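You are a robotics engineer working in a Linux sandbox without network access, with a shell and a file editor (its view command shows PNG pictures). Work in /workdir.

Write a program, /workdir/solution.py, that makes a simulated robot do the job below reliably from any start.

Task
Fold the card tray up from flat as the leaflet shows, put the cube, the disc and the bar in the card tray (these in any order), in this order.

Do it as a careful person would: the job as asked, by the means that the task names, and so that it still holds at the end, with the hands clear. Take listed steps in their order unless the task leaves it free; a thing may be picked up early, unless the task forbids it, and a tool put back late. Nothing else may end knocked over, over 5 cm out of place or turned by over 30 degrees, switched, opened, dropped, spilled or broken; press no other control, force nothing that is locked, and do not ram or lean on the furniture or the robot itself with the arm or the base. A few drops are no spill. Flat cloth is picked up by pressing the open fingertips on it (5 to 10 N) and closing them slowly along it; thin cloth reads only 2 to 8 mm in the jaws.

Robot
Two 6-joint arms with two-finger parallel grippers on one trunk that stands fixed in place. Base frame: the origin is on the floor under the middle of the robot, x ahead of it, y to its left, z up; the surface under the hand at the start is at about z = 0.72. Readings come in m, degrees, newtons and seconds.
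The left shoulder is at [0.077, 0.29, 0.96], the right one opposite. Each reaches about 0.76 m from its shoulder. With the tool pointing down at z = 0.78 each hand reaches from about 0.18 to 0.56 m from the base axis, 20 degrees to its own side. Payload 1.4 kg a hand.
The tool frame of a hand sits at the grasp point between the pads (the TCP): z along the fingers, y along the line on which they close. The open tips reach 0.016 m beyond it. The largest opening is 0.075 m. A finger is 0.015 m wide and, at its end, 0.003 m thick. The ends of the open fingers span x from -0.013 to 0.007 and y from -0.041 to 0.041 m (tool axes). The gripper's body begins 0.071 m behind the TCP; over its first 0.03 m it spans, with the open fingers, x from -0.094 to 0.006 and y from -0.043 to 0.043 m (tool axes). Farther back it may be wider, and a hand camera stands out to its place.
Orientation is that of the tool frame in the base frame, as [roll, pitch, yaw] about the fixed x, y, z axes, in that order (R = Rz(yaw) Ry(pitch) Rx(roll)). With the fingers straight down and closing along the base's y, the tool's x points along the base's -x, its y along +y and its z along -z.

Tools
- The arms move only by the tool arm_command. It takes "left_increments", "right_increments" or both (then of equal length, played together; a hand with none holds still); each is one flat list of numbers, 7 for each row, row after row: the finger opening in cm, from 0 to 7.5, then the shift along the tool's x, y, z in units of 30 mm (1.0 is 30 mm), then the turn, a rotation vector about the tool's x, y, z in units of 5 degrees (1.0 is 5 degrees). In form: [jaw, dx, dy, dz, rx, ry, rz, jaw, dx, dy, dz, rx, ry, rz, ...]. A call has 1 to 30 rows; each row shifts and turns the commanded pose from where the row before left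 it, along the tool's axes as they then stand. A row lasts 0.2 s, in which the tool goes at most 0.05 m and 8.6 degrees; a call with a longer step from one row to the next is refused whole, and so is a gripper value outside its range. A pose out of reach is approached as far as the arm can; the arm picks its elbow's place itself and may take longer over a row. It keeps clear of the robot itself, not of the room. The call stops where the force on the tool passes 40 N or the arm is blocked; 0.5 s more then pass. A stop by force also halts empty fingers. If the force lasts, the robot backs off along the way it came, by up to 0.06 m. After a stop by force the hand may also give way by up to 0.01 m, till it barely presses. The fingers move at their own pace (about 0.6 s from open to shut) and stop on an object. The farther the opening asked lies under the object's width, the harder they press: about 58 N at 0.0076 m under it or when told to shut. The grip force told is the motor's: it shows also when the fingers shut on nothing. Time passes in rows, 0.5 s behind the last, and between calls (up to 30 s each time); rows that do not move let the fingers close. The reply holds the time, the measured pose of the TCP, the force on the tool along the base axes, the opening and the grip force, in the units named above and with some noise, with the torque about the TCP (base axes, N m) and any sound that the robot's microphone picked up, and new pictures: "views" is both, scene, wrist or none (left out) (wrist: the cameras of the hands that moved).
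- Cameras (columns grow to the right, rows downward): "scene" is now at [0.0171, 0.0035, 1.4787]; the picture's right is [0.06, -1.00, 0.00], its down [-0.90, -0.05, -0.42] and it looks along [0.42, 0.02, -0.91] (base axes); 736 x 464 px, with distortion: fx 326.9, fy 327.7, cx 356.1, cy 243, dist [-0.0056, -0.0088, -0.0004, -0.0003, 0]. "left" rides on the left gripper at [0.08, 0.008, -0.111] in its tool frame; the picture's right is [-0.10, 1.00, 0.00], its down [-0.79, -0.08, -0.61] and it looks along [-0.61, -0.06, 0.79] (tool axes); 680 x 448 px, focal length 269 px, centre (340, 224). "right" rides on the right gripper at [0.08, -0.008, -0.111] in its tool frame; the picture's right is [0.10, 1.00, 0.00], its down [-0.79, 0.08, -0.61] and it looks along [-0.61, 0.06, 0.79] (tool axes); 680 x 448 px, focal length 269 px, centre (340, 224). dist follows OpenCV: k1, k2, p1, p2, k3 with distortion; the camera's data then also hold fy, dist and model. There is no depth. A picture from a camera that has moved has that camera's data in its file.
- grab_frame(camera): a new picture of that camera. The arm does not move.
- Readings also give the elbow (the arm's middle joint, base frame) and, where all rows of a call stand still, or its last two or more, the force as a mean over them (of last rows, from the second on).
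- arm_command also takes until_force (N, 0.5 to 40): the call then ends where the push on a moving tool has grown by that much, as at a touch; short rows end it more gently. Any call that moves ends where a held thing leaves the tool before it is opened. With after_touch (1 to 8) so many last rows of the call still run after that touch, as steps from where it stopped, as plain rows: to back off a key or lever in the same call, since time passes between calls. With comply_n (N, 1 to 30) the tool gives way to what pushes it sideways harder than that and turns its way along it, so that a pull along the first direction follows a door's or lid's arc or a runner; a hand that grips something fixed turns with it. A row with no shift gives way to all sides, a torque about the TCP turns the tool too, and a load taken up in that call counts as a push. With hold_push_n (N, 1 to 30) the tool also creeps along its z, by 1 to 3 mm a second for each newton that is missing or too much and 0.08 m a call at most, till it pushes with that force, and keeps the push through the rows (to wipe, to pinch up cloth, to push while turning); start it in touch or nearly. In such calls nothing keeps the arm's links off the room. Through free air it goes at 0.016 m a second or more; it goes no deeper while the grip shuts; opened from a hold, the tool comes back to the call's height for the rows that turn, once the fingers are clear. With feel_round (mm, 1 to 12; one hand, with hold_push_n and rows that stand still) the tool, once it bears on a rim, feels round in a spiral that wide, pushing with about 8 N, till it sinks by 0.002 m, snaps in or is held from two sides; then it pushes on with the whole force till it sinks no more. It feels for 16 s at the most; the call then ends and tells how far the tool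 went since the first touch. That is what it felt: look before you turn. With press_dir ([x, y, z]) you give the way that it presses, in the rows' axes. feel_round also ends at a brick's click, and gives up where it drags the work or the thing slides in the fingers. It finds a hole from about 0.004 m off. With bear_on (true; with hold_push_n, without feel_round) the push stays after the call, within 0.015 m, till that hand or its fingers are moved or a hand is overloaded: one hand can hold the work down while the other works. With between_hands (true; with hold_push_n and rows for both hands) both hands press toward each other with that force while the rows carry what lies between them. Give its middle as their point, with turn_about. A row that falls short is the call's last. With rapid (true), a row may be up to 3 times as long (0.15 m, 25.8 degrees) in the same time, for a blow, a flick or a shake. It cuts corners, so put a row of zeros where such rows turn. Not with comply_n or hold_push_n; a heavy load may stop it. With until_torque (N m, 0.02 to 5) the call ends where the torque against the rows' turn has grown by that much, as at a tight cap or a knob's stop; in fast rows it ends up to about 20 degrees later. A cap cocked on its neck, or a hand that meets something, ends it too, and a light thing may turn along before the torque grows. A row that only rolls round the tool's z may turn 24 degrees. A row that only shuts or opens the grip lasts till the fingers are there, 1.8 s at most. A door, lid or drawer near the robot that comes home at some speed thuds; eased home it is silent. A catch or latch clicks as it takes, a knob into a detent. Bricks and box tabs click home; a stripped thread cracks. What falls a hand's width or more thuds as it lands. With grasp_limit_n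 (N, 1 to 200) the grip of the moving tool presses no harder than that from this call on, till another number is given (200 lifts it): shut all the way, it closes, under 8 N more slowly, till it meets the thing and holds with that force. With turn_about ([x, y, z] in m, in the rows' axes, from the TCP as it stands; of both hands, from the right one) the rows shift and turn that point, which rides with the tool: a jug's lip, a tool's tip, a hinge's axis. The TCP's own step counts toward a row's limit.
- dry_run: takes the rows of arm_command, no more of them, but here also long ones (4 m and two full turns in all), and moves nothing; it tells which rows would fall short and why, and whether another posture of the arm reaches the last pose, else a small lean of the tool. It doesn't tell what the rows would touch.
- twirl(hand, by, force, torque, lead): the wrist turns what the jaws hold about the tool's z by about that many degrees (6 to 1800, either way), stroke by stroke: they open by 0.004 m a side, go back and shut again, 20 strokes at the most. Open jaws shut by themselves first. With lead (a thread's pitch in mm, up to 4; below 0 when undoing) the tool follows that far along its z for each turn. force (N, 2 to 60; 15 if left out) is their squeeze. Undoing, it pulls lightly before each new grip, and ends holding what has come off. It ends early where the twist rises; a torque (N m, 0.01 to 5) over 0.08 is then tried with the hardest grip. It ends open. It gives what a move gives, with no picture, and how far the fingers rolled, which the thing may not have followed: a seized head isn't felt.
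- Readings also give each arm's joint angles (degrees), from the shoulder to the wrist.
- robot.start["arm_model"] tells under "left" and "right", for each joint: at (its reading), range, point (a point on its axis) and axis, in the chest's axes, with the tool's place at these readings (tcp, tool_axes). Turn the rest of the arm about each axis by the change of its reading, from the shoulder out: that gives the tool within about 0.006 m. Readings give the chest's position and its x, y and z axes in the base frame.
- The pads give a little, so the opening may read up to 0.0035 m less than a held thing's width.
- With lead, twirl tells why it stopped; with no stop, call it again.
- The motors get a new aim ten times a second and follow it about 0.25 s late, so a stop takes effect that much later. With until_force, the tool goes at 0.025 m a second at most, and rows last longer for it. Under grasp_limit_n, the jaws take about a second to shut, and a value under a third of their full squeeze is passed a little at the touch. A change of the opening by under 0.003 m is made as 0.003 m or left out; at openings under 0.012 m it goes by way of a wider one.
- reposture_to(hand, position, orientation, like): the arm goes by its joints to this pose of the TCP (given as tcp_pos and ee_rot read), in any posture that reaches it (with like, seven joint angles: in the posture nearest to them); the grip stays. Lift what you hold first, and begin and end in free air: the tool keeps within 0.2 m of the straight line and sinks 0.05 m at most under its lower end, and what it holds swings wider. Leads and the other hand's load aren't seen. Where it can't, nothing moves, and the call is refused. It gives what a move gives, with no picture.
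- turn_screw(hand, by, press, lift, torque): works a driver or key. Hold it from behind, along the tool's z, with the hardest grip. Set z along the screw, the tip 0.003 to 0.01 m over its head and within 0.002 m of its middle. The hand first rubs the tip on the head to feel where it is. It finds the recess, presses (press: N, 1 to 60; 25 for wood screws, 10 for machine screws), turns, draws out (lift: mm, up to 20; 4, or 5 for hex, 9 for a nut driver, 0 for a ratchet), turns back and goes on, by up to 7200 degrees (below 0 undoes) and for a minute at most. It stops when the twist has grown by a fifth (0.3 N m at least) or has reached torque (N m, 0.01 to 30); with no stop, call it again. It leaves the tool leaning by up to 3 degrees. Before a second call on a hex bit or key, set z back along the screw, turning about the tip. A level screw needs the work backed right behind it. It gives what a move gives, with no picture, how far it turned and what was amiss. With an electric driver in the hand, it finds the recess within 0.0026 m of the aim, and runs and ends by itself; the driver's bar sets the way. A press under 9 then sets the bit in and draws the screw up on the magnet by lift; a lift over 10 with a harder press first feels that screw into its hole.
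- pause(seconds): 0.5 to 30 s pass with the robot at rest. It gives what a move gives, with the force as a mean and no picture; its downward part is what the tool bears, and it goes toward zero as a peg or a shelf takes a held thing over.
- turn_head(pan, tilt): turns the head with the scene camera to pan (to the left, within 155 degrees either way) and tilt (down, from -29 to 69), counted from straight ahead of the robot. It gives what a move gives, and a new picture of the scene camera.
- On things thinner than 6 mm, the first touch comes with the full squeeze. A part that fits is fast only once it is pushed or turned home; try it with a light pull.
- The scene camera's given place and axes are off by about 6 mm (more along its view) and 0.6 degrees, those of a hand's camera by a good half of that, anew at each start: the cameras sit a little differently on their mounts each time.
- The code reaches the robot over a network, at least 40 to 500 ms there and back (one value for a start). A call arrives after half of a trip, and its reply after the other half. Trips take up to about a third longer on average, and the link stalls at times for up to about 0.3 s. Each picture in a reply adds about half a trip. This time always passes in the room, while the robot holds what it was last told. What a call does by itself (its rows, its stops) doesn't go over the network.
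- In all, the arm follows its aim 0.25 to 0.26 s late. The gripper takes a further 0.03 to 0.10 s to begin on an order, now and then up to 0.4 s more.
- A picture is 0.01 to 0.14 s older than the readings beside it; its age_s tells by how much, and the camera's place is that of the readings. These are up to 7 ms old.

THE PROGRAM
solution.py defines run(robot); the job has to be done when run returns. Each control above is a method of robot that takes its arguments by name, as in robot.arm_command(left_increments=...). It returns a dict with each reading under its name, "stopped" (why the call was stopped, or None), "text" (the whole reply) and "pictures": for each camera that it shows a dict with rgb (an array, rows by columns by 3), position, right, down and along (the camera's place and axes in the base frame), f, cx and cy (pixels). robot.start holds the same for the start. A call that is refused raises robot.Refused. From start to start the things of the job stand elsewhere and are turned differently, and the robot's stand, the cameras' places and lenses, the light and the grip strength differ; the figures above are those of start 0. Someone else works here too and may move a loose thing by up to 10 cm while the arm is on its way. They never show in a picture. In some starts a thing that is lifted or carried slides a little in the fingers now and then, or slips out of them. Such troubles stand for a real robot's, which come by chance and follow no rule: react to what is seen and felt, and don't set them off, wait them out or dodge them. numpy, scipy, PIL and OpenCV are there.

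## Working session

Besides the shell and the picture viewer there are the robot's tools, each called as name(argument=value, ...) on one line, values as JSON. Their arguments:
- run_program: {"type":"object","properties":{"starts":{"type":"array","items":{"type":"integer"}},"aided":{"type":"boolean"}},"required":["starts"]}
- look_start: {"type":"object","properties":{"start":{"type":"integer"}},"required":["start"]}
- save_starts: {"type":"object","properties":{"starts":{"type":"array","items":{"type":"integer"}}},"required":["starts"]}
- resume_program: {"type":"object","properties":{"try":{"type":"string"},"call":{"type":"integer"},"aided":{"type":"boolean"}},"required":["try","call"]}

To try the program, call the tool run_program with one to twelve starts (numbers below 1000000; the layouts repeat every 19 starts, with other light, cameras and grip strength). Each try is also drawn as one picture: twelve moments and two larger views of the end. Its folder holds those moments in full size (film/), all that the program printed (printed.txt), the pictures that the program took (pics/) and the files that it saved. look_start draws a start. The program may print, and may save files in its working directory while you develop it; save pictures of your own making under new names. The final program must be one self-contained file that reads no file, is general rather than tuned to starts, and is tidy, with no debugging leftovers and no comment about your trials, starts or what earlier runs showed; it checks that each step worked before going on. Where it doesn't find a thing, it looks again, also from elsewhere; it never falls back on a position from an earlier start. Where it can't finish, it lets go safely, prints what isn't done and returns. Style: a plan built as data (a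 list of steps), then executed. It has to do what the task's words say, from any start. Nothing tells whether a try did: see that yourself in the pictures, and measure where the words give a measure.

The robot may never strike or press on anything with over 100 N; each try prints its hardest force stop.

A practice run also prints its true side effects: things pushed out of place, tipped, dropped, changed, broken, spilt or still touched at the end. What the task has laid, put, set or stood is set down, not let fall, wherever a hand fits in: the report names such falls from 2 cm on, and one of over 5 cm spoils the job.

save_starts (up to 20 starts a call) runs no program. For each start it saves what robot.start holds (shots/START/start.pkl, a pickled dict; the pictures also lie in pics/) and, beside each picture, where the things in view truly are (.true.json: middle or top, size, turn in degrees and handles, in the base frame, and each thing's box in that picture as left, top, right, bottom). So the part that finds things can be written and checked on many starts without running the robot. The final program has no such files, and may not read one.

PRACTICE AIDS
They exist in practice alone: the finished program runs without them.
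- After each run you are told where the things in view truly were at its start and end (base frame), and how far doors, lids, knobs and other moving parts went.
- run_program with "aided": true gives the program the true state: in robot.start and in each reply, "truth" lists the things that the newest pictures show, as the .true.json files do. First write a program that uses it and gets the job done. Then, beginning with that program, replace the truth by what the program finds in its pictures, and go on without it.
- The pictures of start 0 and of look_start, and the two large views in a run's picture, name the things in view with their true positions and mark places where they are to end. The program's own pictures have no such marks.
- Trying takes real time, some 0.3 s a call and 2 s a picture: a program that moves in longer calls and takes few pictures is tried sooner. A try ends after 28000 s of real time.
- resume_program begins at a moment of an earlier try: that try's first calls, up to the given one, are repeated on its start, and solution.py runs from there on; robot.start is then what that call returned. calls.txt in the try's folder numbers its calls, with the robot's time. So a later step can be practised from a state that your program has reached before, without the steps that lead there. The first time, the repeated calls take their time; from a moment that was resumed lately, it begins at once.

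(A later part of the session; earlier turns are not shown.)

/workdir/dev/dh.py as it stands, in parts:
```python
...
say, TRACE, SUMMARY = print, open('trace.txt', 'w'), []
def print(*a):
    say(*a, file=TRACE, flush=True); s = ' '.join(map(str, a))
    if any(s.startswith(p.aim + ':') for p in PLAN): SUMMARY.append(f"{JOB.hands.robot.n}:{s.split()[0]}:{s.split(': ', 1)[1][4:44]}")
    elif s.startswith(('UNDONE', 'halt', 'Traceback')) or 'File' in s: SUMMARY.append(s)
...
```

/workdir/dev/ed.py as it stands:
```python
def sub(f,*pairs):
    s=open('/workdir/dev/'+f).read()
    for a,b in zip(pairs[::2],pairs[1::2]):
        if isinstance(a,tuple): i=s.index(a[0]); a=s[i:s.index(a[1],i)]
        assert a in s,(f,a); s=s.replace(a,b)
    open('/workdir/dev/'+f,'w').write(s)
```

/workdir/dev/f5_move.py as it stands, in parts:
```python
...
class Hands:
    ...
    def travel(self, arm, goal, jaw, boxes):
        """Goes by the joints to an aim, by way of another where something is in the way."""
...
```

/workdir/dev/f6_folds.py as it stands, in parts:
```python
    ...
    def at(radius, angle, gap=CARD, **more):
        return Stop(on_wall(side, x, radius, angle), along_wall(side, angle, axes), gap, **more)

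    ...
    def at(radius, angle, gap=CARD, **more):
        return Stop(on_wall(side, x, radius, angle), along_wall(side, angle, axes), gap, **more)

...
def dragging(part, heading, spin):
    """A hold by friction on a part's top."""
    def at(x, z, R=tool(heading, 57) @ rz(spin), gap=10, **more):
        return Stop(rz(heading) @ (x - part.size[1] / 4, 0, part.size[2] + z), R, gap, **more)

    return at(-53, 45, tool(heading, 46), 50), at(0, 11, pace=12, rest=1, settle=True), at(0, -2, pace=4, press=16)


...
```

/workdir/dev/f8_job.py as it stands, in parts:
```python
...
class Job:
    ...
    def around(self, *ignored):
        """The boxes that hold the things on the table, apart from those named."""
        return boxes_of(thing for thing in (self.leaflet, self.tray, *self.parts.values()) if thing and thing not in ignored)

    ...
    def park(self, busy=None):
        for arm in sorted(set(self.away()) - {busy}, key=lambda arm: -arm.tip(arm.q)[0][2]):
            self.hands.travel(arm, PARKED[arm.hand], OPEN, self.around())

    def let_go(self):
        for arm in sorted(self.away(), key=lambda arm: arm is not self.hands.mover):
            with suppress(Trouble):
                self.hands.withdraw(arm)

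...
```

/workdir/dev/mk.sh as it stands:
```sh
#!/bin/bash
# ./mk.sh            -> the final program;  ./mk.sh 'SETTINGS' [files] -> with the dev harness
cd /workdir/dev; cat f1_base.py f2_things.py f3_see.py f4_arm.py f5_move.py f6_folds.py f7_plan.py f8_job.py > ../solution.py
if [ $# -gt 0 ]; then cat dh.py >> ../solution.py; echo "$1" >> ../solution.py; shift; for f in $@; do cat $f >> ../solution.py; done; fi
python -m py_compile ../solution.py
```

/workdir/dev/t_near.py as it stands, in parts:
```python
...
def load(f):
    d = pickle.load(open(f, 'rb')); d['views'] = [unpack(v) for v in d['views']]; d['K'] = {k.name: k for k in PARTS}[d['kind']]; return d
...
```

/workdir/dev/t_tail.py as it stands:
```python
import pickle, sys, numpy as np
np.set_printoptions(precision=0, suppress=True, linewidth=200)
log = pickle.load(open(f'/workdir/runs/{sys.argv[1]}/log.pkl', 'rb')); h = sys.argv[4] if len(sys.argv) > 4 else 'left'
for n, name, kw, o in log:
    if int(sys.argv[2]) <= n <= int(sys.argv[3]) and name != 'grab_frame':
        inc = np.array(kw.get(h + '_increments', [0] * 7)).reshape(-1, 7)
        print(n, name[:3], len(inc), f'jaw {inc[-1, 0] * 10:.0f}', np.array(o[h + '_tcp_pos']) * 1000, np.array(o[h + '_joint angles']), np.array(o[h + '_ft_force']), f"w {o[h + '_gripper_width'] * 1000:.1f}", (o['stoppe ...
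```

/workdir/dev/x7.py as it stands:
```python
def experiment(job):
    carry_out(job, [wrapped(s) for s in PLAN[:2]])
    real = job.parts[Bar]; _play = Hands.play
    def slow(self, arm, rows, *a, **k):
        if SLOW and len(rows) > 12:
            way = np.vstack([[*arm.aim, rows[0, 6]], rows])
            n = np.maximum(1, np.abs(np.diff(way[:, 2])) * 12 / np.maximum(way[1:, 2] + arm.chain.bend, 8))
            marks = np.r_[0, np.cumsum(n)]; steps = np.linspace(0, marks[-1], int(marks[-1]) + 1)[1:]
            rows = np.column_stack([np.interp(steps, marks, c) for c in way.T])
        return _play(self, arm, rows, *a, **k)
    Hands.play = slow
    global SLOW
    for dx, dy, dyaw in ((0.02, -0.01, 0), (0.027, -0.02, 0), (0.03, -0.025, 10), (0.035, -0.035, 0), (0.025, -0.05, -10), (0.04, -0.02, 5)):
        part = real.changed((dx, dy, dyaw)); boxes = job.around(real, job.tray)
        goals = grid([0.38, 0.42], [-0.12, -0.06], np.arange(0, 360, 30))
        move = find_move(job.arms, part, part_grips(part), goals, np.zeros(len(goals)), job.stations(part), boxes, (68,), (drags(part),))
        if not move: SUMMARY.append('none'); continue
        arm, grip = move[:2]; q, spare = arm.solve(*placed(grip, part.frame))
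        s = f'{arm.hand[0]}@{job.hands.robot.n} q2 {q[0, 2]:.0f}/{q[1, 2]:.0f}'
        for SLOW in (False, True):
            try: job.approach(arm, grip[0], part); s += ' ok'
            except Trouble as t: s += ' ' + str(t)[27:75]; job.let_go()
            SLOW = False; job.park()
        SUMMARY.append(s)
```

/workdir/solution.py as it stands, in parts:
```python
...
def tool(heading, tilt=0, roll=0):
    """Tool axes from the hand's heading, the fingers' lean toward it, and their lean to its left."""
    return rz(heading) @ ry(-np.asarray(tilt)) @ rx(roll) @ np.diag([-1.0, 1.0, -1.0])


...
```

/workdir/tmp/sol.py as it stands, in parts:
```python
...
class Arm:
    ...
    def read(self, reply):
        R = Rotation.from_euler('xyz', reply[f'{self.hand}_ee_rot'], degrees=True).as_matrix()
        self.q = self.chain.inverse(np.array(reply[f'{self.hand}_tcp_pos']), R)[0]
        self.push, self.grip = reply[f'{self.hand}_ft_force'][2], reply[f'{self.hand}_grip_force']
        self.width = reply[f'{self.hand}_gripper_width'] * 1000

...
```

```bash
cd /workdir/dev; ./mk.sh; cd ../runs; for r in 118 119 120 121; do echo == $r; grep -i "right" ${r}_start164/printed.txt | cut -c1-330 | head -8; done; grep "right arm" 117_start164/printed.txt | cut -c1-260;  awk 'NR>=563 && NR<600 {printf "%s:%.1f%s ", $1, $2-p, substr($4,1,1)} {p=$2}' 117_start164/calls.txt; python ../dev/t_tail.py 126_start164 43 47 right
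```

```text
== 118
{'stopped': None, 'left_tcp_pos': [0.7224, -0.0033, 0.7634], 'left_ee_rot': [138.5, 50.8, 96.9], 'left_ft_force': [0.6, -0.4, 2.0], 'left_gripper_width': 0.0, 'left_joint angles': [24.5, 93.9, 0.0, 16.7, 8.0, 81.4, -33.1], 'left_elbow': [0.3179, 0.182, 0.9419], 'right_tcp_pos': [0.2255, -0.3784, 0.9768], 'right_ee_rot': [180.0, 
== 119
{'stopped': 'stopped in row 23 (right hand): the arm was blocked; the commanded pose is now the measured one', 'left_tcp_pos': [0.236, 0.2686, 0.9808], 'left_ee_rot': [179.9, 12.1, 170.1], 'left_ft_force': [0.0, 0.1, 0.1], 'left_gripper_width': 0.075, 'left_joint angles': [10.1, -22.3, 0.0, 121.3, 68.9, 90.1, 0.2], 'left_elbow':
== 120
== 121
put the bar in the tray: the right arm was held up: stopped in row 23 (right hand): the arm was blocked; the commanded pose is now the measured one
put the bar in the tray: the right arm was held up: stopped in row 22 (right hand): the force on the tool passed its limit at 40 N (the readings are from after the stop); the commanded pose is now the measured one
put the bar in the tray: the right arm was held up: stopped in row 23 (right hand): the force on the tool passed its limit at 40 N (the readings are from after the stop); the commanded pose is now the measured one
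563:6.4a 564:0.2g 565:14.5a 566:0.7a 567:1.8a 568:1.6a 569:5.3a 570:11.7a 571:0.2g 572:3.2a 573:2.0a 574:5.0a 575:1.3t 576:0.4g 577:2.2g 578:7.8t 579:0.3g 580:2.2g 581:11.6a 582:1.7a 583:2.2a 584:1.7a 585:1.7a 586:4.6a 587:11.6a 588:0.2g 589:8.3a 590:2.2a 591:2.8a 592:1.7a 593:4.8a 594:1.4t 595:0.4g 596:2.1g 597:11.9a 598:0.3g 599:3.2a 43 arm 22 jaw 50 [684. -33. 818.] [ 26.  75.   0.  34.  22. 102.   9.] [-11.  -5.   2.] w 50.0 
44 arm 22 jaw 75 [ 223. -377.  978.] [-25. -22.   0. 122.  68.  90.  -0.] [ 0.  0. -2.] w 75.0 
45 arm 25 jaw 50 [681. -34. 816.] [ 26.  74.   0.  36.  21. 102.   9.] [2. 0. 2.] w 50.0 
46 arm 22 jaw 75 [ 223. -378.  978.] [-25. -22.   0. 122.  68.  90.  -1.] [ 2. -0.  3.] w 75.0 
47 arm 22 jaw 50 [687. -43. 813.] [ 24.  75.   0.  34.  22. 101.   8.] [-6. -4.  1.] w 50.0 
```

```bash
cd /workdir/runs; cut -c330-900 119_start164/printed.txt; ls 119_start164/pics | tail -4; ls 117_start164/pics | grep png | tail -32 | tr '\n' ' '
```

```text
: [-0.0191, 0.314, 1.2039], 'right_tcp_pos': [0.6764, -0.0158, 0.7931], 'right_ee_rot': [-178.5, 48.1, -167.7], 'right_ft_force': [-7.4, -4.2, -2.9], 'right_gripper_width': 0.05, 'right_joint angles': [27.1, 82.7, 0.0, 22.5, 27.9, 102.4, 10.1], 'right_elbow': [0.3109, -0.1712, 0.9939]}
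629_left.json
629_left.png
630_right.json
630_right.png
667_scene.png 668_scene.png 669_scene.png 671_right.png 675_scene.png 676_scene.png 677_scene.png 679_right.png 684_right.png 686_right.png 696_scene.png 698_right.png 705_right.png 709_scene.png 711_left.png 715_left.png 719_scene.png 720_scene.png 721_scene.png 722_scene.png 723_scene.png 724_scene.png 725_scene.png 726_scene.png 727_scene.png 728_scene.png 729_scene.png 730_scene.png 731_scene.png 732_scene.png 733_scene.png 734_scene.png 
```

```bash
cd /workdir/dev; python - <<'E'
s = open('x7.py').read()
i = s.index('    for dx, dy')
s = s[:i] + '''    arm = job.arms[0]
    for q2 in (28, 27, 25, 23):
        goal = np.array([27.1, 80.3 - (q2 - 27) / 2 - 1.5, q2, 25.6 - (q2 - 27) / 2, 77.6, -10.1]); s = f'{arm.hand[0]}@{job.hands.robot.n} q2 {q2}'
        for SLOW in (False, True):
            t = job.hands.robot.t
            try: job.hands.travel(arm, goal, 50, job.around()); s += f' ok {job.hands.robot.t - t:.0f}s'
            except Trouble as t: s += ' ' + str(t)[38:45] + str(t)[58:75]; job.let_go()
            SLOW = False; job.park()
        SUMMARY.append(s)
'''
open('x7.py', 'w').write(s)
E
./mk.sh 'FIRST=0' x7.py
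```

```text
(no output)
```

run_program(starts=[164], aided=true)

```text
start 164: the program ran to its end; ended at 152 s after 54 calls; force stops 1, the hardest at 40 N; side effects: none; picture: runs/127_start164/film.png
truly, at the start (base frame, m): card tray middle [0.323, -0.147, 0.721], turned -164.0 degrees; cube middle [0.542, 0.105, 0.736], turned 125.0 degrees; card tray inside top [0.324, -0.151, 0.723], turned -164.0 degrees; disc middle [0.644, -0.122, 0.73], turned 100.0 degrees; bar middle [0.735, -0.018, 0.729], turned -149.0 degrees; card tray back wall middle [0.347, -0.232, 0.721], turned to 0.0 degrees (shut 90.0, open 0.0); card tray left back ear middle [0.464, -0.197, 0.721], turned to 0.0 degrees (shut 90.0, open 0.0); card tray left front ear middle [0.417, -0.03, 0.721], turned to 0.0 degrees (shut 90.0, open 0.0); card tray front wall middle [0.299, -0.062, 0.721], turned to 0.0 degrees (shut 90.0, open 0.0); card tray left outer wall middle [0.443, -0.113, 0.721], turned to 0.0 degrees (shut 90.0, open 0.0); leaflet middle [0.585, -0.424, 0.853], turned -137.0 degrees; card tray left wall top middle [0.472, -0.105, 0.721], turned to 0.0 degrees (shut 90.0, open 0.0); card tray right back ear middle [0.229, -0.263, 0.721], turned to 0.0 degrees (shut 90.0, open 0.0); card tray left inner wall middle [0.5, -0.097, 0.721], turned to 0.0 degrees (shut 90.0, open 0.0); card tray right outer wall middle [0.203, -0.181, 0.721], turned to 0.0 degrees (shut 90.0, open 0.0); card tray right front ear middle [0.182, -0.096, 0.721], turned to 0.0 degrees (shut 90.0, open 0.0)
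truly, at the end (base frame, m): card tray middle [0.323, -0.147, 0.721], turned -164.0 degrees; cube middle [0.542, 0.105, 0.736], turned 125.0 degrees; card tray inside top [0.324, -0.151, 0.723], turned -164.0 degrees; disc middle [0.644, -0.122, 0.73], turned 100.0 degrees; bar middle [0.735, -0.018, 0.729], turned -149.0 degrees; card tray left inner wall middle [0.5, -0.097, 0.721], turned to 0.0 degrees (shut 90.0, open 0.0); card tray left wall top middle [0.472, -0.105, 0.721], turned to 0.0 degrees (shut 90.0, open 0.0); card tray left front ear middle [0.417, -0.03, 0.721], turned to 0.0 degrees (shut 90.0, open 0.0); card tray left outer wall middle [0.443, -0.113, 0.721], turned to 0.0 degrees (shut 90.0, open 0.0); card tray left back ear middle [0.464, -0.197, 0.721], turned to 0.0 degrees (shut 90.0, open 0.0); card tray front wall middle [0.299, -0.062, 0.721], turned to 0.0 degrees (shut 90.0, open 0.0); card tray back wall middle [0.347, -0.232, 0.721], turned to 0.0 degrees (shut 90.0, open 0.0); leaflet middle [0.585, -0.424, 0.853], turned -137.0 degrees; card tray right front ear middle [0.182, -0.096, 0.721], turned to 0.0 degrees (shut 90.0, open 0.0)
truly, parts that move: card tray back wall turns from 90 (shut) to 0 (open) degrees: 0 at the start, 0 to 0 on the way, 0 at the end; card tray left back ear turns from 90 (shut) to 0 (open) degrees: 0 at the start, 0 to 0 on the way, 0 at the end; card tray left front ear turns from 90 (shut) to 0 (open) degrees: 0 at the start, 0 to 0 on the way, 0 at the end; card tray front wall turns from 90 (shut) to 0 (open) degrees: 0 at the start, 0 to 0 on the way, 0 at the end; card tray left outer wall turns from 90 (shut) to 0 (open) degrees: 0 at the start, 0 to 0 on the way, 0 at the end; card tray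 left wall top turns from 90 (shut) to 0 (open) degrees: 0 at the start, 0 to 0 on the way, 0 at the end; card tray right back ear turns from 90 (shut) to 0 (open) degrees: 0 at the start, 0 to 0 on the way, 0 at the end; card tray left inner wall turns from 90 (shut) to 0 (open) degrees: 0 at the start, 0 to 0 on the way, 0 at the end
 File "solution.py", line 988, in travel
    self.play(arm, np.column_stack([*[np.interp(steps, marks, joint) for joint in way.T], np.full(len(steps), jaw)]))
    ~~~~~~~~~^^^^^^^^^^^^^^^^^^^^^^^^^^^^^^^^^^^^^^^^^^^^^^^^^^^^^^^^^^^^^^^^^^^^^^^^^^^^^^^^^^^^^^^^^^^^^^^^^^^^^^^^
  File "solution.py", line 1962, in slow
    return _play(self, arm, rows, *a, **k)
  File "solution.py", line 905, in play
    raise Trouble(f'the {arm.hand} arm was held up: {reply["stopped"] or "out of reach"}')
<run_path>.Trouble: the right arm was held up: stopped in row 1 (right hand): the force on the tool passed its limit at 40 N (the readings are from after the stop); the commanded pose is now the measured one
 calls 54 t 151
```

```bash
cd /workdir/dev; ./mk.sh; python t_tail.py 127_start164 43 54 right; python - <<'E'
import pickle
log = pickle.load(open('/workdir/runs/127_start164/log.pkl', 'rb'))
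print([round(b[3]['time_s'] - a[3]['time_s'], 1) for a, b in zip(log[41:], log[42:]) if 'time_s' in a[3] and 'time_s' in b[3]])
E
```

```text
43 arm 23 jaw 50 [656.  38. 815.] [ 27.  80.   0.  24.  26.  78. -10.] [-9. -5.  2.] w 50.0 
44 arm 23 jaw 75 [ 222. -376.  979.] [-25. -22.   0. 122.  68.  90.  -0.] [1. 1. 2.] w 75.0 
45 arm 30 jaw 50 [652.  37. 812.] [ 27.  79.   0.  27.  26.  78. -10.] [-10.  -4.   3.] w 50.0 
46 arm 1 jaw 50 [652.  37. 812.] [ 27.  79.   0.  27.  26.  78. -10.] [-9. -5.  2.] w 50.0 
47 arm 23 jaw 75 [ 226. -377.  978.] [-25. -21.   0. 121.  68.  90.   0.] [ 2. -0.  2.] w 75.0 
48 arm 23 jaw 50 [654.  36. 814.] [ 27.  78.   0.  28.  25.  78. -10.] [-8. -4.  3.] w 50.0 
49 arm 23 jaw 75 [ 225. -374.  976.] [-24. -22.   0. 122.  68.  90.   1.] [ 3. -0.  2.] w 75.0 
50 arm 30 jaw 50 [656.  37. 814.] [ 27.  80.   0.  25.  26.  77. -10.] [-8. -4.  2.] w 50.0 
51 arm 1 jaw 50 [657.  37. 816.] [ 27.  80.   0.  25.  26.  77. -10.] [-7. -4.  1.] w 50.0 
52 arm 23 jaw 75 [ 224. -376.  977.] [-25. -22.   0. 122.  68.  90.   0.] [-2.  1. -1.] w 75.0 
53 arm 23 jaw 50 [658.  38. 813.] [ 27.  83.   0.  19.  29.  77. -10.] [-5. -2.  3.] w 50.0 
54 arm 23 jaw 75 [643.  30. 785.] [ 27.  82.   0.  23.  30.  77. -10.] [ 4.  4. -2.] w 75.0 stopped in row 1 (right hand): the force on the to
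[5.3, 6.8, 0.9, 5.4, 5.3, 5.4, 6.7, 1.0, 5.3, 5.5, 0.8]
```

```bash
cd /workdir/dev; python - <<'E'
from ed import sub
sub('f6_folds.py', "at(-53, 45, tool(heading, 46), 50)", "at(-62, 45, tool(heading, 46), 50)")
E
awk 'length>130' f[1-8]_*.py; ./mk.sh; diff /workdir/solution.py bak/solution_117.py | grep '^<'; cp /workdir/solution.py bak/solution_128.py
```

```text
<     land: float = 0             # it sinks until it bears on the table with this force, and the stops that follow sink with it
<         """Leads the joints by what they fall short of their aims. A nearly straight elbow leaves that to its neighbours."""
<                 short = arm.aim - arm.q
<                 short += short[2] * np.array([0, 0.5, -1, 0.5, 0, 0]) * (arm.aim[2] + arm.chain.bend < 22)
<                 arm.lead = np.clip(arm.lead + 0.8 * short, -2.5, 2.5)
<             busy = stop.press or stop.land or stop.wait or stop.settle
<             if following and stop.grip <= min(before.grip, following.grip) and not busy:
<             if stop.land:
<                 shift = shift - UP * self.bear(arm, p, R, replace(stop, press=stop.land), 0)
< def part_grip(part, heading, tilt, spin=0, along=0, play=24, land=0):
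<     askew = min(abs(wrap(heading, part.period)) + abs(spin), 45)
<     return (replace(around, place=around.place + UP * 65, pace=22), replace(around, rest=1, settle=not land, land=land),
<             replace(around, gap=part.size[1] * (cos(askew) + sin(askew)), grip=FIRM, rest=5))
<     return at(-62, 45, tool(heading, 46), 50), at(0, 11, pace=12, rest=1, settle=True), at(0, -2, pace=4, press=16)
<     The stretched arm is unsure of its height, so the hand feels for the table. It can lie flatter if it is spun about its
<     fingers, but then they do not fit around the wide, low disc.
<         return [part_grip(part, heading, tilt, spin, -tilt / 2 * np.sign(cos(heading)), 32 if spin else 40, land=11)
<     return [part_grip(part, heading, tilt, spin, play=OPEN, land=11) for (tilt, spin), heading in ways]
<             at(around, goal, rest=3, settle=False, land=0), at(above, goal)]
<             return [earlier for earlier in plan[:number] if not earlier.done(job)] + plan[number:]
```

run_program(starts=[174,175,176,177,178,179,180,183,187,188,189,192])

```text
start 174: the program ran to its end; ended at 1753 s after 553 calls; force stops 1, the hardest at 40 N; side effects: none; picture: runs/128_start174/film.png
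truly, at the start (base frame, m): card tray middle [0.375, -0.205, 0.721], turned -137.0 degrees; cube middle [0.636, 0.042, 0.736], turned -165.0 degrees; card tray inside top [0.378, -0.208, 0.723], turned -137.0 degrees; disc middle [0.692, -0.086, 0.73], turned 39.0 degrees; bar middle [0.54, 0.105, 0.729], turned 127.0 degrees; card tray front wall middle [0.315, -0.141, 0.721], turned to 0.0 degrees (shut 90.0, open 0.0); card tray right outer wall middle [0.284, -0.291, 0.721], turned to 0.0 degrees (shut 90.0, open 0.0); card tray right front ear middle [0.227, -0.226, 0.721], turned to 0.0 degrees (shut 90.0, open 0.0); card tray back wall middle [0.436, -0.269, 0.721], turned to 0.0 degrees (shut 90.0, open 0.0); card tray right wall top middle [0.262, -0.311, 0.721], turned to 0.0 degrees (shut 90.0, open 0.0); card tray right back ear middle [0.346, -0.352, 0.721], turned to 0.0 degrees (shut 90.0, open 0.0); card tray right inner wall middle [0.241, -0.331, 0.721], turned to 0.0 degrees (shut 90.0, open 0.0); card tray left front ear middle [0.404, -0.058, 0.721], turned to 0.0 degrees (shut 90.0, open 0.0); card tray left outer wall middle [0.466, -0.119, 0.721], turned to 0.0 degrees (shut 90.0, open 0.0); card tray left wall top middle [0.488, -0.099, 0.721], turned to 0.0 degrees (shut 90.0, open 0.0); card tray left back ear middle [0.523, -0.184, 0.721], turned to 0.0 degrees (shut 90.0, open 0.0)
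truly, at the end (base frame, m): card tray middle [0.401, -0.118, 0.721], turned 81.0 degrees; cube middle [0.407, -0.072, 0.739], turned -144.0 degrees; card tray inside top [0.397, -0.118, 0.723], turned 81.0 degrees; disc middle [0.393, -0.176, 0.733], turned 48.0 degrees; bar middle [0.402, -0.12, 0.732], turned 81.0 degrees; black air hose middle [0.147, -0.491, 0.724]; card tray left wall top middle [0.386, -0.212, 0.774], turned to 92.4 degrees (shut 90.0, open 0.0); red air hose middle [0.114, -0.524, 0.724]; card tray left outer wall middle [0.385, -0.215, 0.748], turned to 89.5 degrees (shut 90.0, open 0.0); card tray left inner wall middle [0.386, -0.208, 0.748], turned to 86.8 degrees (shut 90.0, open 0.0); black hose plug middle [0.245, -0.589, 0.727], turned 45.0 degrees; yellow air hose middle [0.081, -0.557, 0.724]; red hose plug middle [0.219, -0.629, 0.727], turned 45.0 degrees; card tray back wall middle [0.34, -0.108, 0.748], turned to 89.3 degrees (shut 90.0, open 0.0); yellow hose plug middle [0.186, -0.662, 0.727], turned 45.0 degrees; leaflet middle [0.568, -0.432, 0.853], turned -156.0 degrees
truly, parts that move: card tray front wall turns from 90 (shut) to 0 (open) degrees: 0 at the start, 0 to 145.1 on the way, 89.4 at the end; card tray right outer wall turns from 90 (shut) to 0 (open) degrees: 0 at the start, -0.1 to 90.5 on the way, 89.5 at the end; card tray right front ear turns from 90 (shut) to 0 (open) degrees: 0 at the start, -19.8 to 152.5 on the way, 89.5 at the end; card tray back wall turns from 90 (shut) to 0 (open) degrees: 0 at the start, 0 to 145.4 on the way, 89.3 at the end; card tray right wall top turns from 90 (shut) to 0 (open) degrees: 0 at the start, -0.1 to 93.9 on the way, 92.3 at the end; card tray right back ear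 turns from 90 (shut) to 0 (open) degrees: 0 at the start, -20.5 to 151.2 on the way, 89.5 at the end; card tray right inner wall turns from 90 (shut) to 0 (open) degrees: 0 at the start, 0 to 110.9 on the way, 86.9 at the end; card tray left front ear turns from 90 (shut) to 0 (open) degrees: 0 at the start, -19.8 to 151.2 on the way, 89.5 at the end
stand the long walls up: the right arm was held up: stopped in row 1 (right hand): the force on the tool passed its limit at 40 N (the readings are from after the stop); the commanded pose is now the measured one
The tray is folded and holds the three parts.

start 175: the program ran to its end; ended at 1694 s after 561 calls; force stops 0; side effects: none; picture: runs/128_start175/film.png
truly, at the start (base frame, m): card tray middle [0.345, -0.142, 0.721], turned -100.0 degrees; cube middle [0.575, 0.168, 0.736], turned -15.0 degrees; card tray inside top [0.349, -0.142, 0.723], turned -100.0 degrees; disc middle [0.557, 0.042, 0.73], turned 167.0 degrees; bar middle [0.501, 0.132, 0.729], turned 168.0 degrees; card tray left inner wall middle [0.377, 0.04, 0.721], turned to 0.0 degrees (shut 90.0, open 0.0); card tray left wall top middle [0.372, 0.011, 0.721], turned to 0.0 degrees (shut 90.0, open 0.0); card tray left outer wall middle [0.367, -0.019, 0.721], turned to 0.0 degrees (shut 90.0, open 0.0); card tray left front ear middle [0.281, -0.006, 0.721], turned to 0.0 degrees (shut 90.0, open 0.0); card tray front wall middle [0.258, -0.126, 0.721], turned to 0.0 degrees (shut 90.0, open 0.0); card tray left back ear middle [0.452, -0.037, 0.721], turned to 0.0 degrees (shut 90.0, open 0.0); card tray right front ear middle [0.238, -0.247, 0.721], turned to 0.0 degrees (shut 90.0, open 0.0); card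 tray back wall middle [0.432, -0.157, 0.721], turned to 0.0 degrees (shut 90.0, open 0.0); card tray right outer wall middle [0.323, -0.265, 0.721], turned to 0.0 degrees (shut 90.0, open 0.0); card tray right wall top middle [0.318, -0.294, 0.721], turned to 0.0 degrees (shut 90.0, open 0.0); card tray right inner wall middle [0.313, -0.323, 0.721], turned to 0.0 degrees (shut 90.0, open 0.0)
truly, at the end (base frame, m): card tray middle [0.37, -0.109, 0.721], turned 81.0 degrees; cube middle [0.362, -0.151, 0.739], turned -84.0 degrees; card tray inside top [0.366, -0.109, 0.723], turned 81.0 degrees; disc middle [0.375, -0.056, 0.733], turned 135.0 degrees; bar middle [0.36, -0.106, 0.732], turned 97.0 degrees; card tray left wall top middle [0.355, -0.203, 0.774], turned to 92.6 degrees (shut 90.0, open 0.0); black air hose middle [0.076, -0.491, 0.724]; card tray left back ear middle [0.322, -0.198, 0.746], turned to 89.5 degrees (shut 90.0, open 0.0); card tray left outer wall middle [0.355, -0.207, 0.748], turned to 89.5 degrees (shut 90.0, open 0.0); card tray left inner wall middle [0.356, -0.2, 0.748], turned to 86.7 degrees (shut 90.0, open 0.0); black hose plug middle [0.175, -0.589, 0.727], turned 45.0 degrees; card tray left front ear middle [0.39, -0.209, 0.747], turned to 89.5 degrees (shut 90.0, open 0.0); red air hose middle [0.043, -0.524, 0.724]; red hose plug middle [0.148, -0.629, 0.727], turned 45.0 degrees; yellow air hose middle [0.01, -0.557, 0.724]; card tray back wall middle [0.309, -0.1, 0.748], turned to 90.6 degrees (shut 90.0, open 0.0)
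truly, parts that move: card tray left inner wall turns from 90 (shut) to 0 (open) degrees: 0 at the start, 0 to 107.6 on the way, 86.7 at the end; card tray left wall top turns from 90 (shut) to 0 (open) degrees: 0 at the start, -0.1 to 93.9 on the way, 92.6 at the end; card tray left outer wall turns from 90 (shut) to 0 (open) degrees: 0 at the start, -0.1 to 90.5 on the way, 89.5 at the end; card tray left front ear turns from 90 (shut) to 0 (open) degrees: 0 at the start, -23.2 to 151.9 on the way, 89.5 at the end; card tray front wall turns from 90 (shut) to 0 (open) degrees: 0 at the start, 0 to 146.4 on the way, 89.4 at the end; card tray left back ear turns from 90 (shut) to 0 (open) degrees: 0 at the start, -19.6 to 152.3 on the way, 89.5 at the end; card tray right front ear turns from 90 (shut) to 0 (open) degrees: 0 at the start, -23.2 to 151.8 on the way, 89.5 at the end; card tray back wall turns from 90 (shut) to 0 (open) degrees: 0 at the start, 0 to 145 on the way, 90.6 at the end
The tray is folded and holds the three parts.

start 176: the program ran to its end; ended at 1601 s after 486 calls; force stops 0; side effects: none; picture: runs/128_start176/film.png
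truly, at the start (base frame, m): card tray middle [0.341, -0.108, 0.721], turned -114.0 degrees; cube middle [0.679, -0.058, 0.736], turned -138.0 degrees; card tray inside top [0.345, -0.11, 0.723], turned -114.0 degrees; disc middle [0.563, 0.054, 0.73], turned 159.0 degrees; bar middle [0.652, 0.169, 0.729], turned 110.0 degrees; card tray back wall middle [0.421, -0.145, 0.721], turned to 0.0 degrees (shut 90.0, open 0.0); card tray right outer wall middle [0.289, -0.222, 0.721], turned to 0.0 degrees (shut 90.0, open 0.0); card tray right back ear middle [0.37, -0.255, 0.721], turned to 0.0 degrees (shut 90.0, open 0.0); card tray left inner wall middle [0.417, 0.059, 0.721], turned to 0.0 degrees (shut 90.0, open 0.0); card tray front wall middle [0.261, -0.072, 0.721], turned to 0.0 degrees (shut 90.0, open 0.0); card tray left front ear middle [0.313, 0.039, 0.721], turned to 0.0 degrees (shut 90.0, open 0.0); card tray right wall top middle [0.277, -0.249, 0.721], turned to 0.0 degrees (shut 90.0, open 0.0); card tray left wall top middle [0.405, 0.033, 0.721], turned to 0.0 degrees (shut 90.0, open 0.0); leaflet middle [0.527, -0.32, 0.853], turned -138.0 degrees; card tray right front ear middle [0.212, -0.184, 0.721], turned to 0.0 degrees (shut 90.0, open 0.0); card tray left back ear middle [0.471, -0.033, 0.721], turned to 0.0 degrees (shut 90.0, open 0.0)
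truly, at the end (base frame, m): card tray middle [0.375, -0.022, 0.721], turned 86.0 degrees; cube middle [0.379, -0.066, 0.739], turned -106.0 degrees; card tray inside top [0.371, -0.022, 0.723], turned 86.0 degrees; disc middle [0.372, 0.031, 0.733], turned 170.0 degrees; bar middle [0.379, -0.024, 0.732], turned 95.0 degrees; black hose plug middle [0.174, -0.518, 0.727], turned 45.0 degrees; black air hose middle [0.076, -0.421, 0.724]; red hose plug middle [0.148, -0.558, 0.727], turned 45.0 degrees; red air hose middle [0.043, -0.453, 0.724]; card tray right wall top middle [0.381, 0.073, 0.774], turned to 92.2 degrees (shut 90.0, open 0.0); card tray right back ear middle [0.347, 0.075, 0.747], turned to 89.5 degrees (shut 90.0, open 0.0); card tray right outer wall middle [0.381, 0.076, 0.748], turned to 89.5 degrees (shut 90.0, open 0.0); card tray right inner wall middle [0.381, 0.069, 0.748], turned to 87.0 degrees (shut 90.0, open 0.0); yellow hose plug middle [0.115, -0.592, 0.727], turned 45.0 degrees; yellow air hose middle [0.01, -0.486, 0.724]; leaflet middle [0.527, -0.32, 0.853], turned -138.0 degrees
truly, parts that move: card tray back wall turns from 90 (shut) to 0 (open) degrees: 0 at the start, 0 to 146.8 on the way, 90.1 at the end; card tray right outer wall turns from 90 (shut) to 0 (open) degrees: 0 at the start, -1.7 to 90.5 on the way, 89.5 at the end; card tray right back ear turns from 90 (shut) to 0 (open) degrees: 0 at the start, -24.4 to 152.3 on the way, 89.5 at the end; card tray left inner wall turns from 90 (shut) to 0 (open) degrees: 0 at the start, 0 to 108.4 on the way, 86.7 at the end; card tray front wall turns from 90 (shut) to 0 (open) degrees: 0 at the start, 0 to 143.5 on the way, 89.4 at the end; card tray left front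 ear turns from 90 (shut) to 0 (open) degrees: 0 at the start, -14.8 to 152.6 on the way, 89.5 at the end; card tray right wall top turns from 90 (shut) to 0 (open) degrees: 0 at the start, 0 to 93.8 on the way, 92.2 at the end; card tray left wall top turns from 90 (shut) to 0 (open) degrees: 0 at the start, 0 to 93.9 on the way, 92.5 at the end
The tray is folded and holds the three parts.

start 177: the program ran to its end; ended at 1638 s after 521 calls; force stops 0; side effects: none; picture: runs/128_start177/film.png
truly, at the start (base frame, m): card tray middle [0.404, -0.052, 0.721], turned -149.0 degrees; cube middle [0.55, 0.197, 0.736], turned -84.0 degrees; card tray inside top [0.406, -0.055, 0.723], turned -149.0 degrees; disc middle [0.613, 0.104, 0.73], turned 138.0 degrees; bar middle [0.645, 0.204, 0.729], turned 64.0 degrees; card tray right outer wall middle [0.297, -0.116, 0.721], turned to 0.0 degrees (shut 90.0, open 0.0); card tray right wall top middle [0.271, -0.131, 0.721], turned to 0.0 degrees (shut 90.0, open 0.0); card tray right front ear middle [0.255, -0.04, 0.721], turned to 0.0 degrees (shut 90.0, open 0.0); card tray right inner wall middle [0.246, -0.146, 0.721], turned to 0.0 degrees (shut 90.0, open 0.0); card tray right back ear middle [0.344, -0.189, 0.721], turned to 0.0 degrees (shut 90.0, open 0.0); card tray front wall middle [0.359, 0.024, 0.721], turned to 0.0 degrees (shut 90.0, open 0.0); card tray back wall middle [0.449, -0.127, 0.721], turned to 0.0 degrees (shut 90.0, open 0.0); card tray left outer wall middle [0.512, 0.012, 0.721], turned to 0.0 degrees (shut 90.0, open 0.0); card tray left front ear middle [0.465, 0.085, 0.721], turned to 0.0 degrees (shut 90.0, open 0.0); card tray left back ear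 middle [0.553, -0.064, 0.721], turned to 0.0 degrees (shut 90.0, open 0.0); card tray left wall top middle [0.537, 0.028, 0.721], turned to 0.0 degrees (shut 90.0, open 0.0)
truly, at the end (base frame, m): card tray middle [0.369, -0.027, 0.721], turned -87.0 degrees; cube middle [0.367, -0.071, 0.739], turned -88.0 degrees; card tray inside top [0.373, -0.026, 0.723], turned -87.0 degrees; disc middle [0.368, 0.016, 0.733], turned -156.0 degrees; bar middle [0.369, -0.025, 0.732], turned 92.0 degrees; black hose plug middle [0.21, -0.483, 0.727], turned 45.0 degrees; black air hose middle [0.111, -0.385, 0.724]; red hose plug middle [0.183, -0.523, 0.727], turned 45.0 degrees; red air hose middle [0.078, -0.418, 0.724]; card tray left wall top middle [0.365, 0.068, 0.774], turned to 92.6 degrees (shut 90.0, open 0.0); yellow hose plug middle [0.15, -0.556, 0.727], turned 45.0 degrees; yellow air hose middle [0.046, -0.451, 0.724]; card tray left outer wall middle [0.365, 0.072, 0.748], turned to 89.5 degrees (shut 90.0, open 0.0); card tray left inner wall middle [0.365, 0.065, 0.748], turned to 86.7 degrees (shut 90.0, open 0.0); card tray right wall top middle [0.373, -0.122, 0.774], turned to 92.2 degrees (shut 90.0, open 0.0); card tray right front ear middle [0.339, -0.123, 0.747], turned to 89.5 degrees (shut 90.0, open 0.0)
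truly, parts that move: card tray right outer wall turns from 90 (shut) to 0 (open) degrees: 0 at the start, -0.1 to 90.5 on the way, 89.5 at the end; card tray right wall top turns from 90 (shut) to 0 (open) degrees: 0 at the start, 0 to 93.9 on the way, 92.2 at the end; card tray right front ear turns from 90 (shut) to 0 (open) degrees: 0 at the start, -18.8 to 153.4 on the way, 89.5 at the end; card tray right inner wall turns from 90 (shut) to 0 (open) degrees: 0 at the start, 0 to 110.5 on the way, 87 at the end; card tray right back ear turns from 90 (shut) to 0 (open) degrees: 0 at the start, -13.3 to 151.8 on the way, 89.5 at the end; card tray front wall turns from 90 (shut) to 0 (open) degrees: 0 at the start, 0 to 144.7 on the way, 90 at the end; card tray back wall turns from 90 (shut) to 0 (open) degrees: 0 at the start, 0 to 142.8 on the way, 89.4 at the end; card tray left outer wall turns from 90 (shut) to 0 (open) degrees: 0 at the start, -0.1 to 90.5 on the way, 89.5 at the end
put the bar in the tray: the left hand does not hold what it should
put the disc in the tray: the left arm was held up: stopped in row 7 (left hand): the held thing left the tool; the commanded pose is now the measured one
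The tray is folded and holds the three parts.

start 178: the program ran to its end; ended at 1514 s after 529 calls; force stops 1, the hardest at 40 N; side effects: none; picture: runs/128_start178/film.png
truly, at the start (base frame, m): card tray middle [0.304, -0.135, 0.721], turned -102.0 degrees; cube middle [0.416, 0.141, 0.736], turned -155.0 degrees; card tray inside top [0.308, -0.136, 0.723], turned -102.0 degrees; disc middle [0.509, 0.099, 0.73], turned 11.0 degrees; bar middle [0.584, 0.133, 0.729], turned 64.0 degrees; card tray left front ear middle [0.245, 0.002, 0.721], turned to 0.0 degrees (shut 90.0, open 0.0); card tray front wall middle [0.218, -0.117, 0.721], turned to 0.0 degrees (shut 90.0, open 0.0); card tray left inner wall middle [0.343, 0.045, 0.721], turned to 0.0 degrees (shut 90.0, open 0.0); card tray left wall top middle [0.337, 0.016, 0.721], turned to 0.0 degrees (shut 90.0, open 0.0); card tray left outer wall middle [0.33, -0.013, 0.721], turned to 0.0 degrees (shut 90.0, open 0.0); card tray back wall middle [0.391, -0.153, 0.721], turned to 0.0 degrees (shut 90.0, open 0.0); card tray right front ear middle [0.194, -0.237, 0.721], turned to 0.0 degrees (shut 90.0, open 0.0); card tray right outer wall middle [0.279, -0.257, 0.721], turned to 0.0 degrees (shut 90.0, open 0.0); card tray left back ear middle [0.415, -0.034, 0.721], turned to 0.0 degrees (shut 90.0, open 0.0); card tray right wall top middle [0.272, -0.287, 0.721], turned to 0.0 degrees (shut 90.0, open 0.0); card tray right back ear middle [0.364, -0.272, 0.721], turned to 0.0 degrees (shut 90.0, open 0.0)
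truly, at the end (base frame, m): card tray middle [0.352, -0.121, 0.721], turned 87.0 degrees; cube middle [0.352, -0.163, 0.739], turned -168.0 degrees; card tray inside top [0.348, -0.121, 0.723], turned 87.0 degrees; disc middle [0.367, -0.07, 0.733], turned 15.0 degrees; bar middle [0.356, -0.121, 0.732], turned 72.0 degrees; card tray left wall top middle [0.347, -0.216, 0.774], turned to 92.6 degrees (shut 90.0, open 0.0); card tray left back ear middle [0.313, -0.214, 0.746], turned to 89.5 degrees (shut 90.0, open 0.0); black hose plug middle [0.174, -0.518, 0.727], turned 45.0 degrees; black air hose middle [0.076, -0.421, 0.724]; card tray left outer wall middle [0.347, -0.219, 0.748], turned to 89.5 degrees (shut 90.0, open 0.0); card tray left inner wall middle [0.348, -0.212, 0.748], turned to 86.7 degrees (shut 90.0, open 0.0); card tray left front ear middle [0.382, -0.218, 0.747], turned to 89.5 degrees (shut 90.0, open 0.0); red hose plug middle [0.148, -0.558, 0.727], turned 45.0 degrees; red air hose middle [0.043, -0.453, 0.724]; card tray back wall middle [0.291, -0.118, 0.748], turned to 90.6 degrees (shut 90.0, open 0.0); yellow hose plug middle [0.115, -0.592, 0.727], turned 45.0 degrees
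truly, parts that move: card tray left front ear turns from 90 (shut) to 0 (open) degrees: 0 at the start, -23.5 to 152.1 on the way, 89.5 at the end; card tray front wall turns from 90 (shut) to 0 (open) degrees: 0 at the start, 0 to 146.5 on the way, 89.4 at the end; card tray left inner wall turns from 90 (shut) to 0 (open) degrees: 0 at the start, 0 to 107.6 on the way, 86.7 at the end; card tray left wall top turns from 90 (shut) to 0 (open) degrees: 0 at the start, 0 to 93.9 on the way, 92.6 at the end; card tray left outer wall turns from 90 (shut) to 0 (open) degrees: 0 at the start, -0.1 to 90.5 on the way, 89.5 at the end; card tray back wall turns from 90 (shut) to 0 (open) degrees: 0 at the start, 0 to 143 on the way, 90.6 at the end; card tray right front ear turns from 90 (shut) to 0 (open) degrees: 0 at the start, -23.5 to 151.6 on the way, 89.5 at the end; card tray right outer wall turns from 90 (shut) to 0 (open) degrees: 0 at the start, -0.1 to 90.5 on the way, 89.5 at the end
stand the long walls up: the right arm was held up: stopped in row 1 (right hand): the force on the tool passed its limit at 40 N (the readings are from after the stop); the commanded pose is now the measured one
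put the bar in the tray: the left hand does not hold what it should
The tray is folded and holds the three parts.

start 179: the program ran to its end; ended at 1657 s after 513 calls; force stops 0; side effects: none; picture: runs/128_start179/film.png
truly, at the start (base frame, m): card tray middle [0.332, -0.21, 0.721], turned -168.0 degrees; cube middle [0.449, -0.019, 0.736], turned -158.0 degrees; card tray inside top [0.333, -0.214, 0.723], turned -168.0 degrees; disc middle [0.633, -0.083, 0.73], turned -103.0 degrees; bar middle [0.725, -0.117, 0.729], turned 109.0 degrees; card tray back wall middle [0.35, -0.296, 0.721], turned to 0.0 degrees (shut 90.0, open 0.0); card tray left back ear middle [0.469, -0.269, 0.721], turned to 0.0 degrees (shut 90.0, open 0.0); card tray right back ear middle [0.231, -0.32, 0.721], turned to 0.0 degrees (shut 90.0, open 0.0); card tray front wall middle [0.314, -0.123, 0.721], turned to 0.0 degrees (shut 90.0, open 0.0); card tray left outer wall middle [0.454, -0.184, 0.721], turned to 0.0 degrees (shut 90.0, open 0.0); card tray right outer wall middle [0.21, -0.235, 0.721], turned to 0.0 degrees (shut 90.0, open 0.0); card tray left wall top middle [0.484, -0.178, 0.721], turned to 0.0 degrees (shut 90.0, open 0.0); card tray right wall top middle [0.181, -0.242, 0.721], turned to 0.0 degrees (shut 90.0, open 0.0); card tray right front ear middle [0.195, -0.15, 0.721], turned to 0.0 degrees (shut 90.0, open 0.0); card tray left front ear middle [0.434, -0.1, 0.721], turned to 0.0 degrees (shut 90.0, open 0.0); card tray left inner wall middle [0.512, -0.172, 0.721], turned to 0.0 degrees (shut 90.0, open 0.0)
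truly, at the end (base frame, m): card tray middle [0.35, -0.224, 0.721], turned 95.0 degrees; cube middle [0.343, -0.179, 0.739], turned -177.0 degrees; card tray inside top [0.346, -0.224, 0.723], turned 95.0 degrees; disc middle [0.344, -0.269, 0.733], turned -139.0 degrees; bar middle [0.355, -0.222, 0.732], turned 96.0 degrees; card tray left wall top middle [0.358, -0.319, 0.774], turned to 93.2 degrees (shut 90.0, open 0.0); card tray left back ear middle [0.324, -0.322, 0.747], turned to 89.5 degrees (shut 90.0, open 0.0); card tray left outer wall middle [0.358, -0.322, 0.748], turned to 89.5 degrees (shut 90.0, open 0.0); card tray left inner wall middle [0.358, -0.315, 0.748], turned to 86.0 degrees (shut 90.0, open 0.0); card tray back wall middle [0.288, -0.229, 0.748], turned to 89.7 degrees (shut 90.0, open 0.0); card tray left front ear middle [0.392, -0.316, 0.747], turned to 89.5 degrees (shut 90.0, open 0.0); black air hose middle [0.111, -0.527, 0.724]; card tray front wall middle [0.411, -0.219, 0.748], turned to 89.4 degrees (shut 90.0, open 0.0); card tray right wall top middle [0.342, -0.129, 0.774], turned to 90.2 degrees (shut 90.0, open 0.0); red air hose middle [0.078, -0.559, 0.724]; card tray right inner wall middle [0.342, -0.133, 0.748], turned to 89.0 degrees (shut 90.0, open 0.0)
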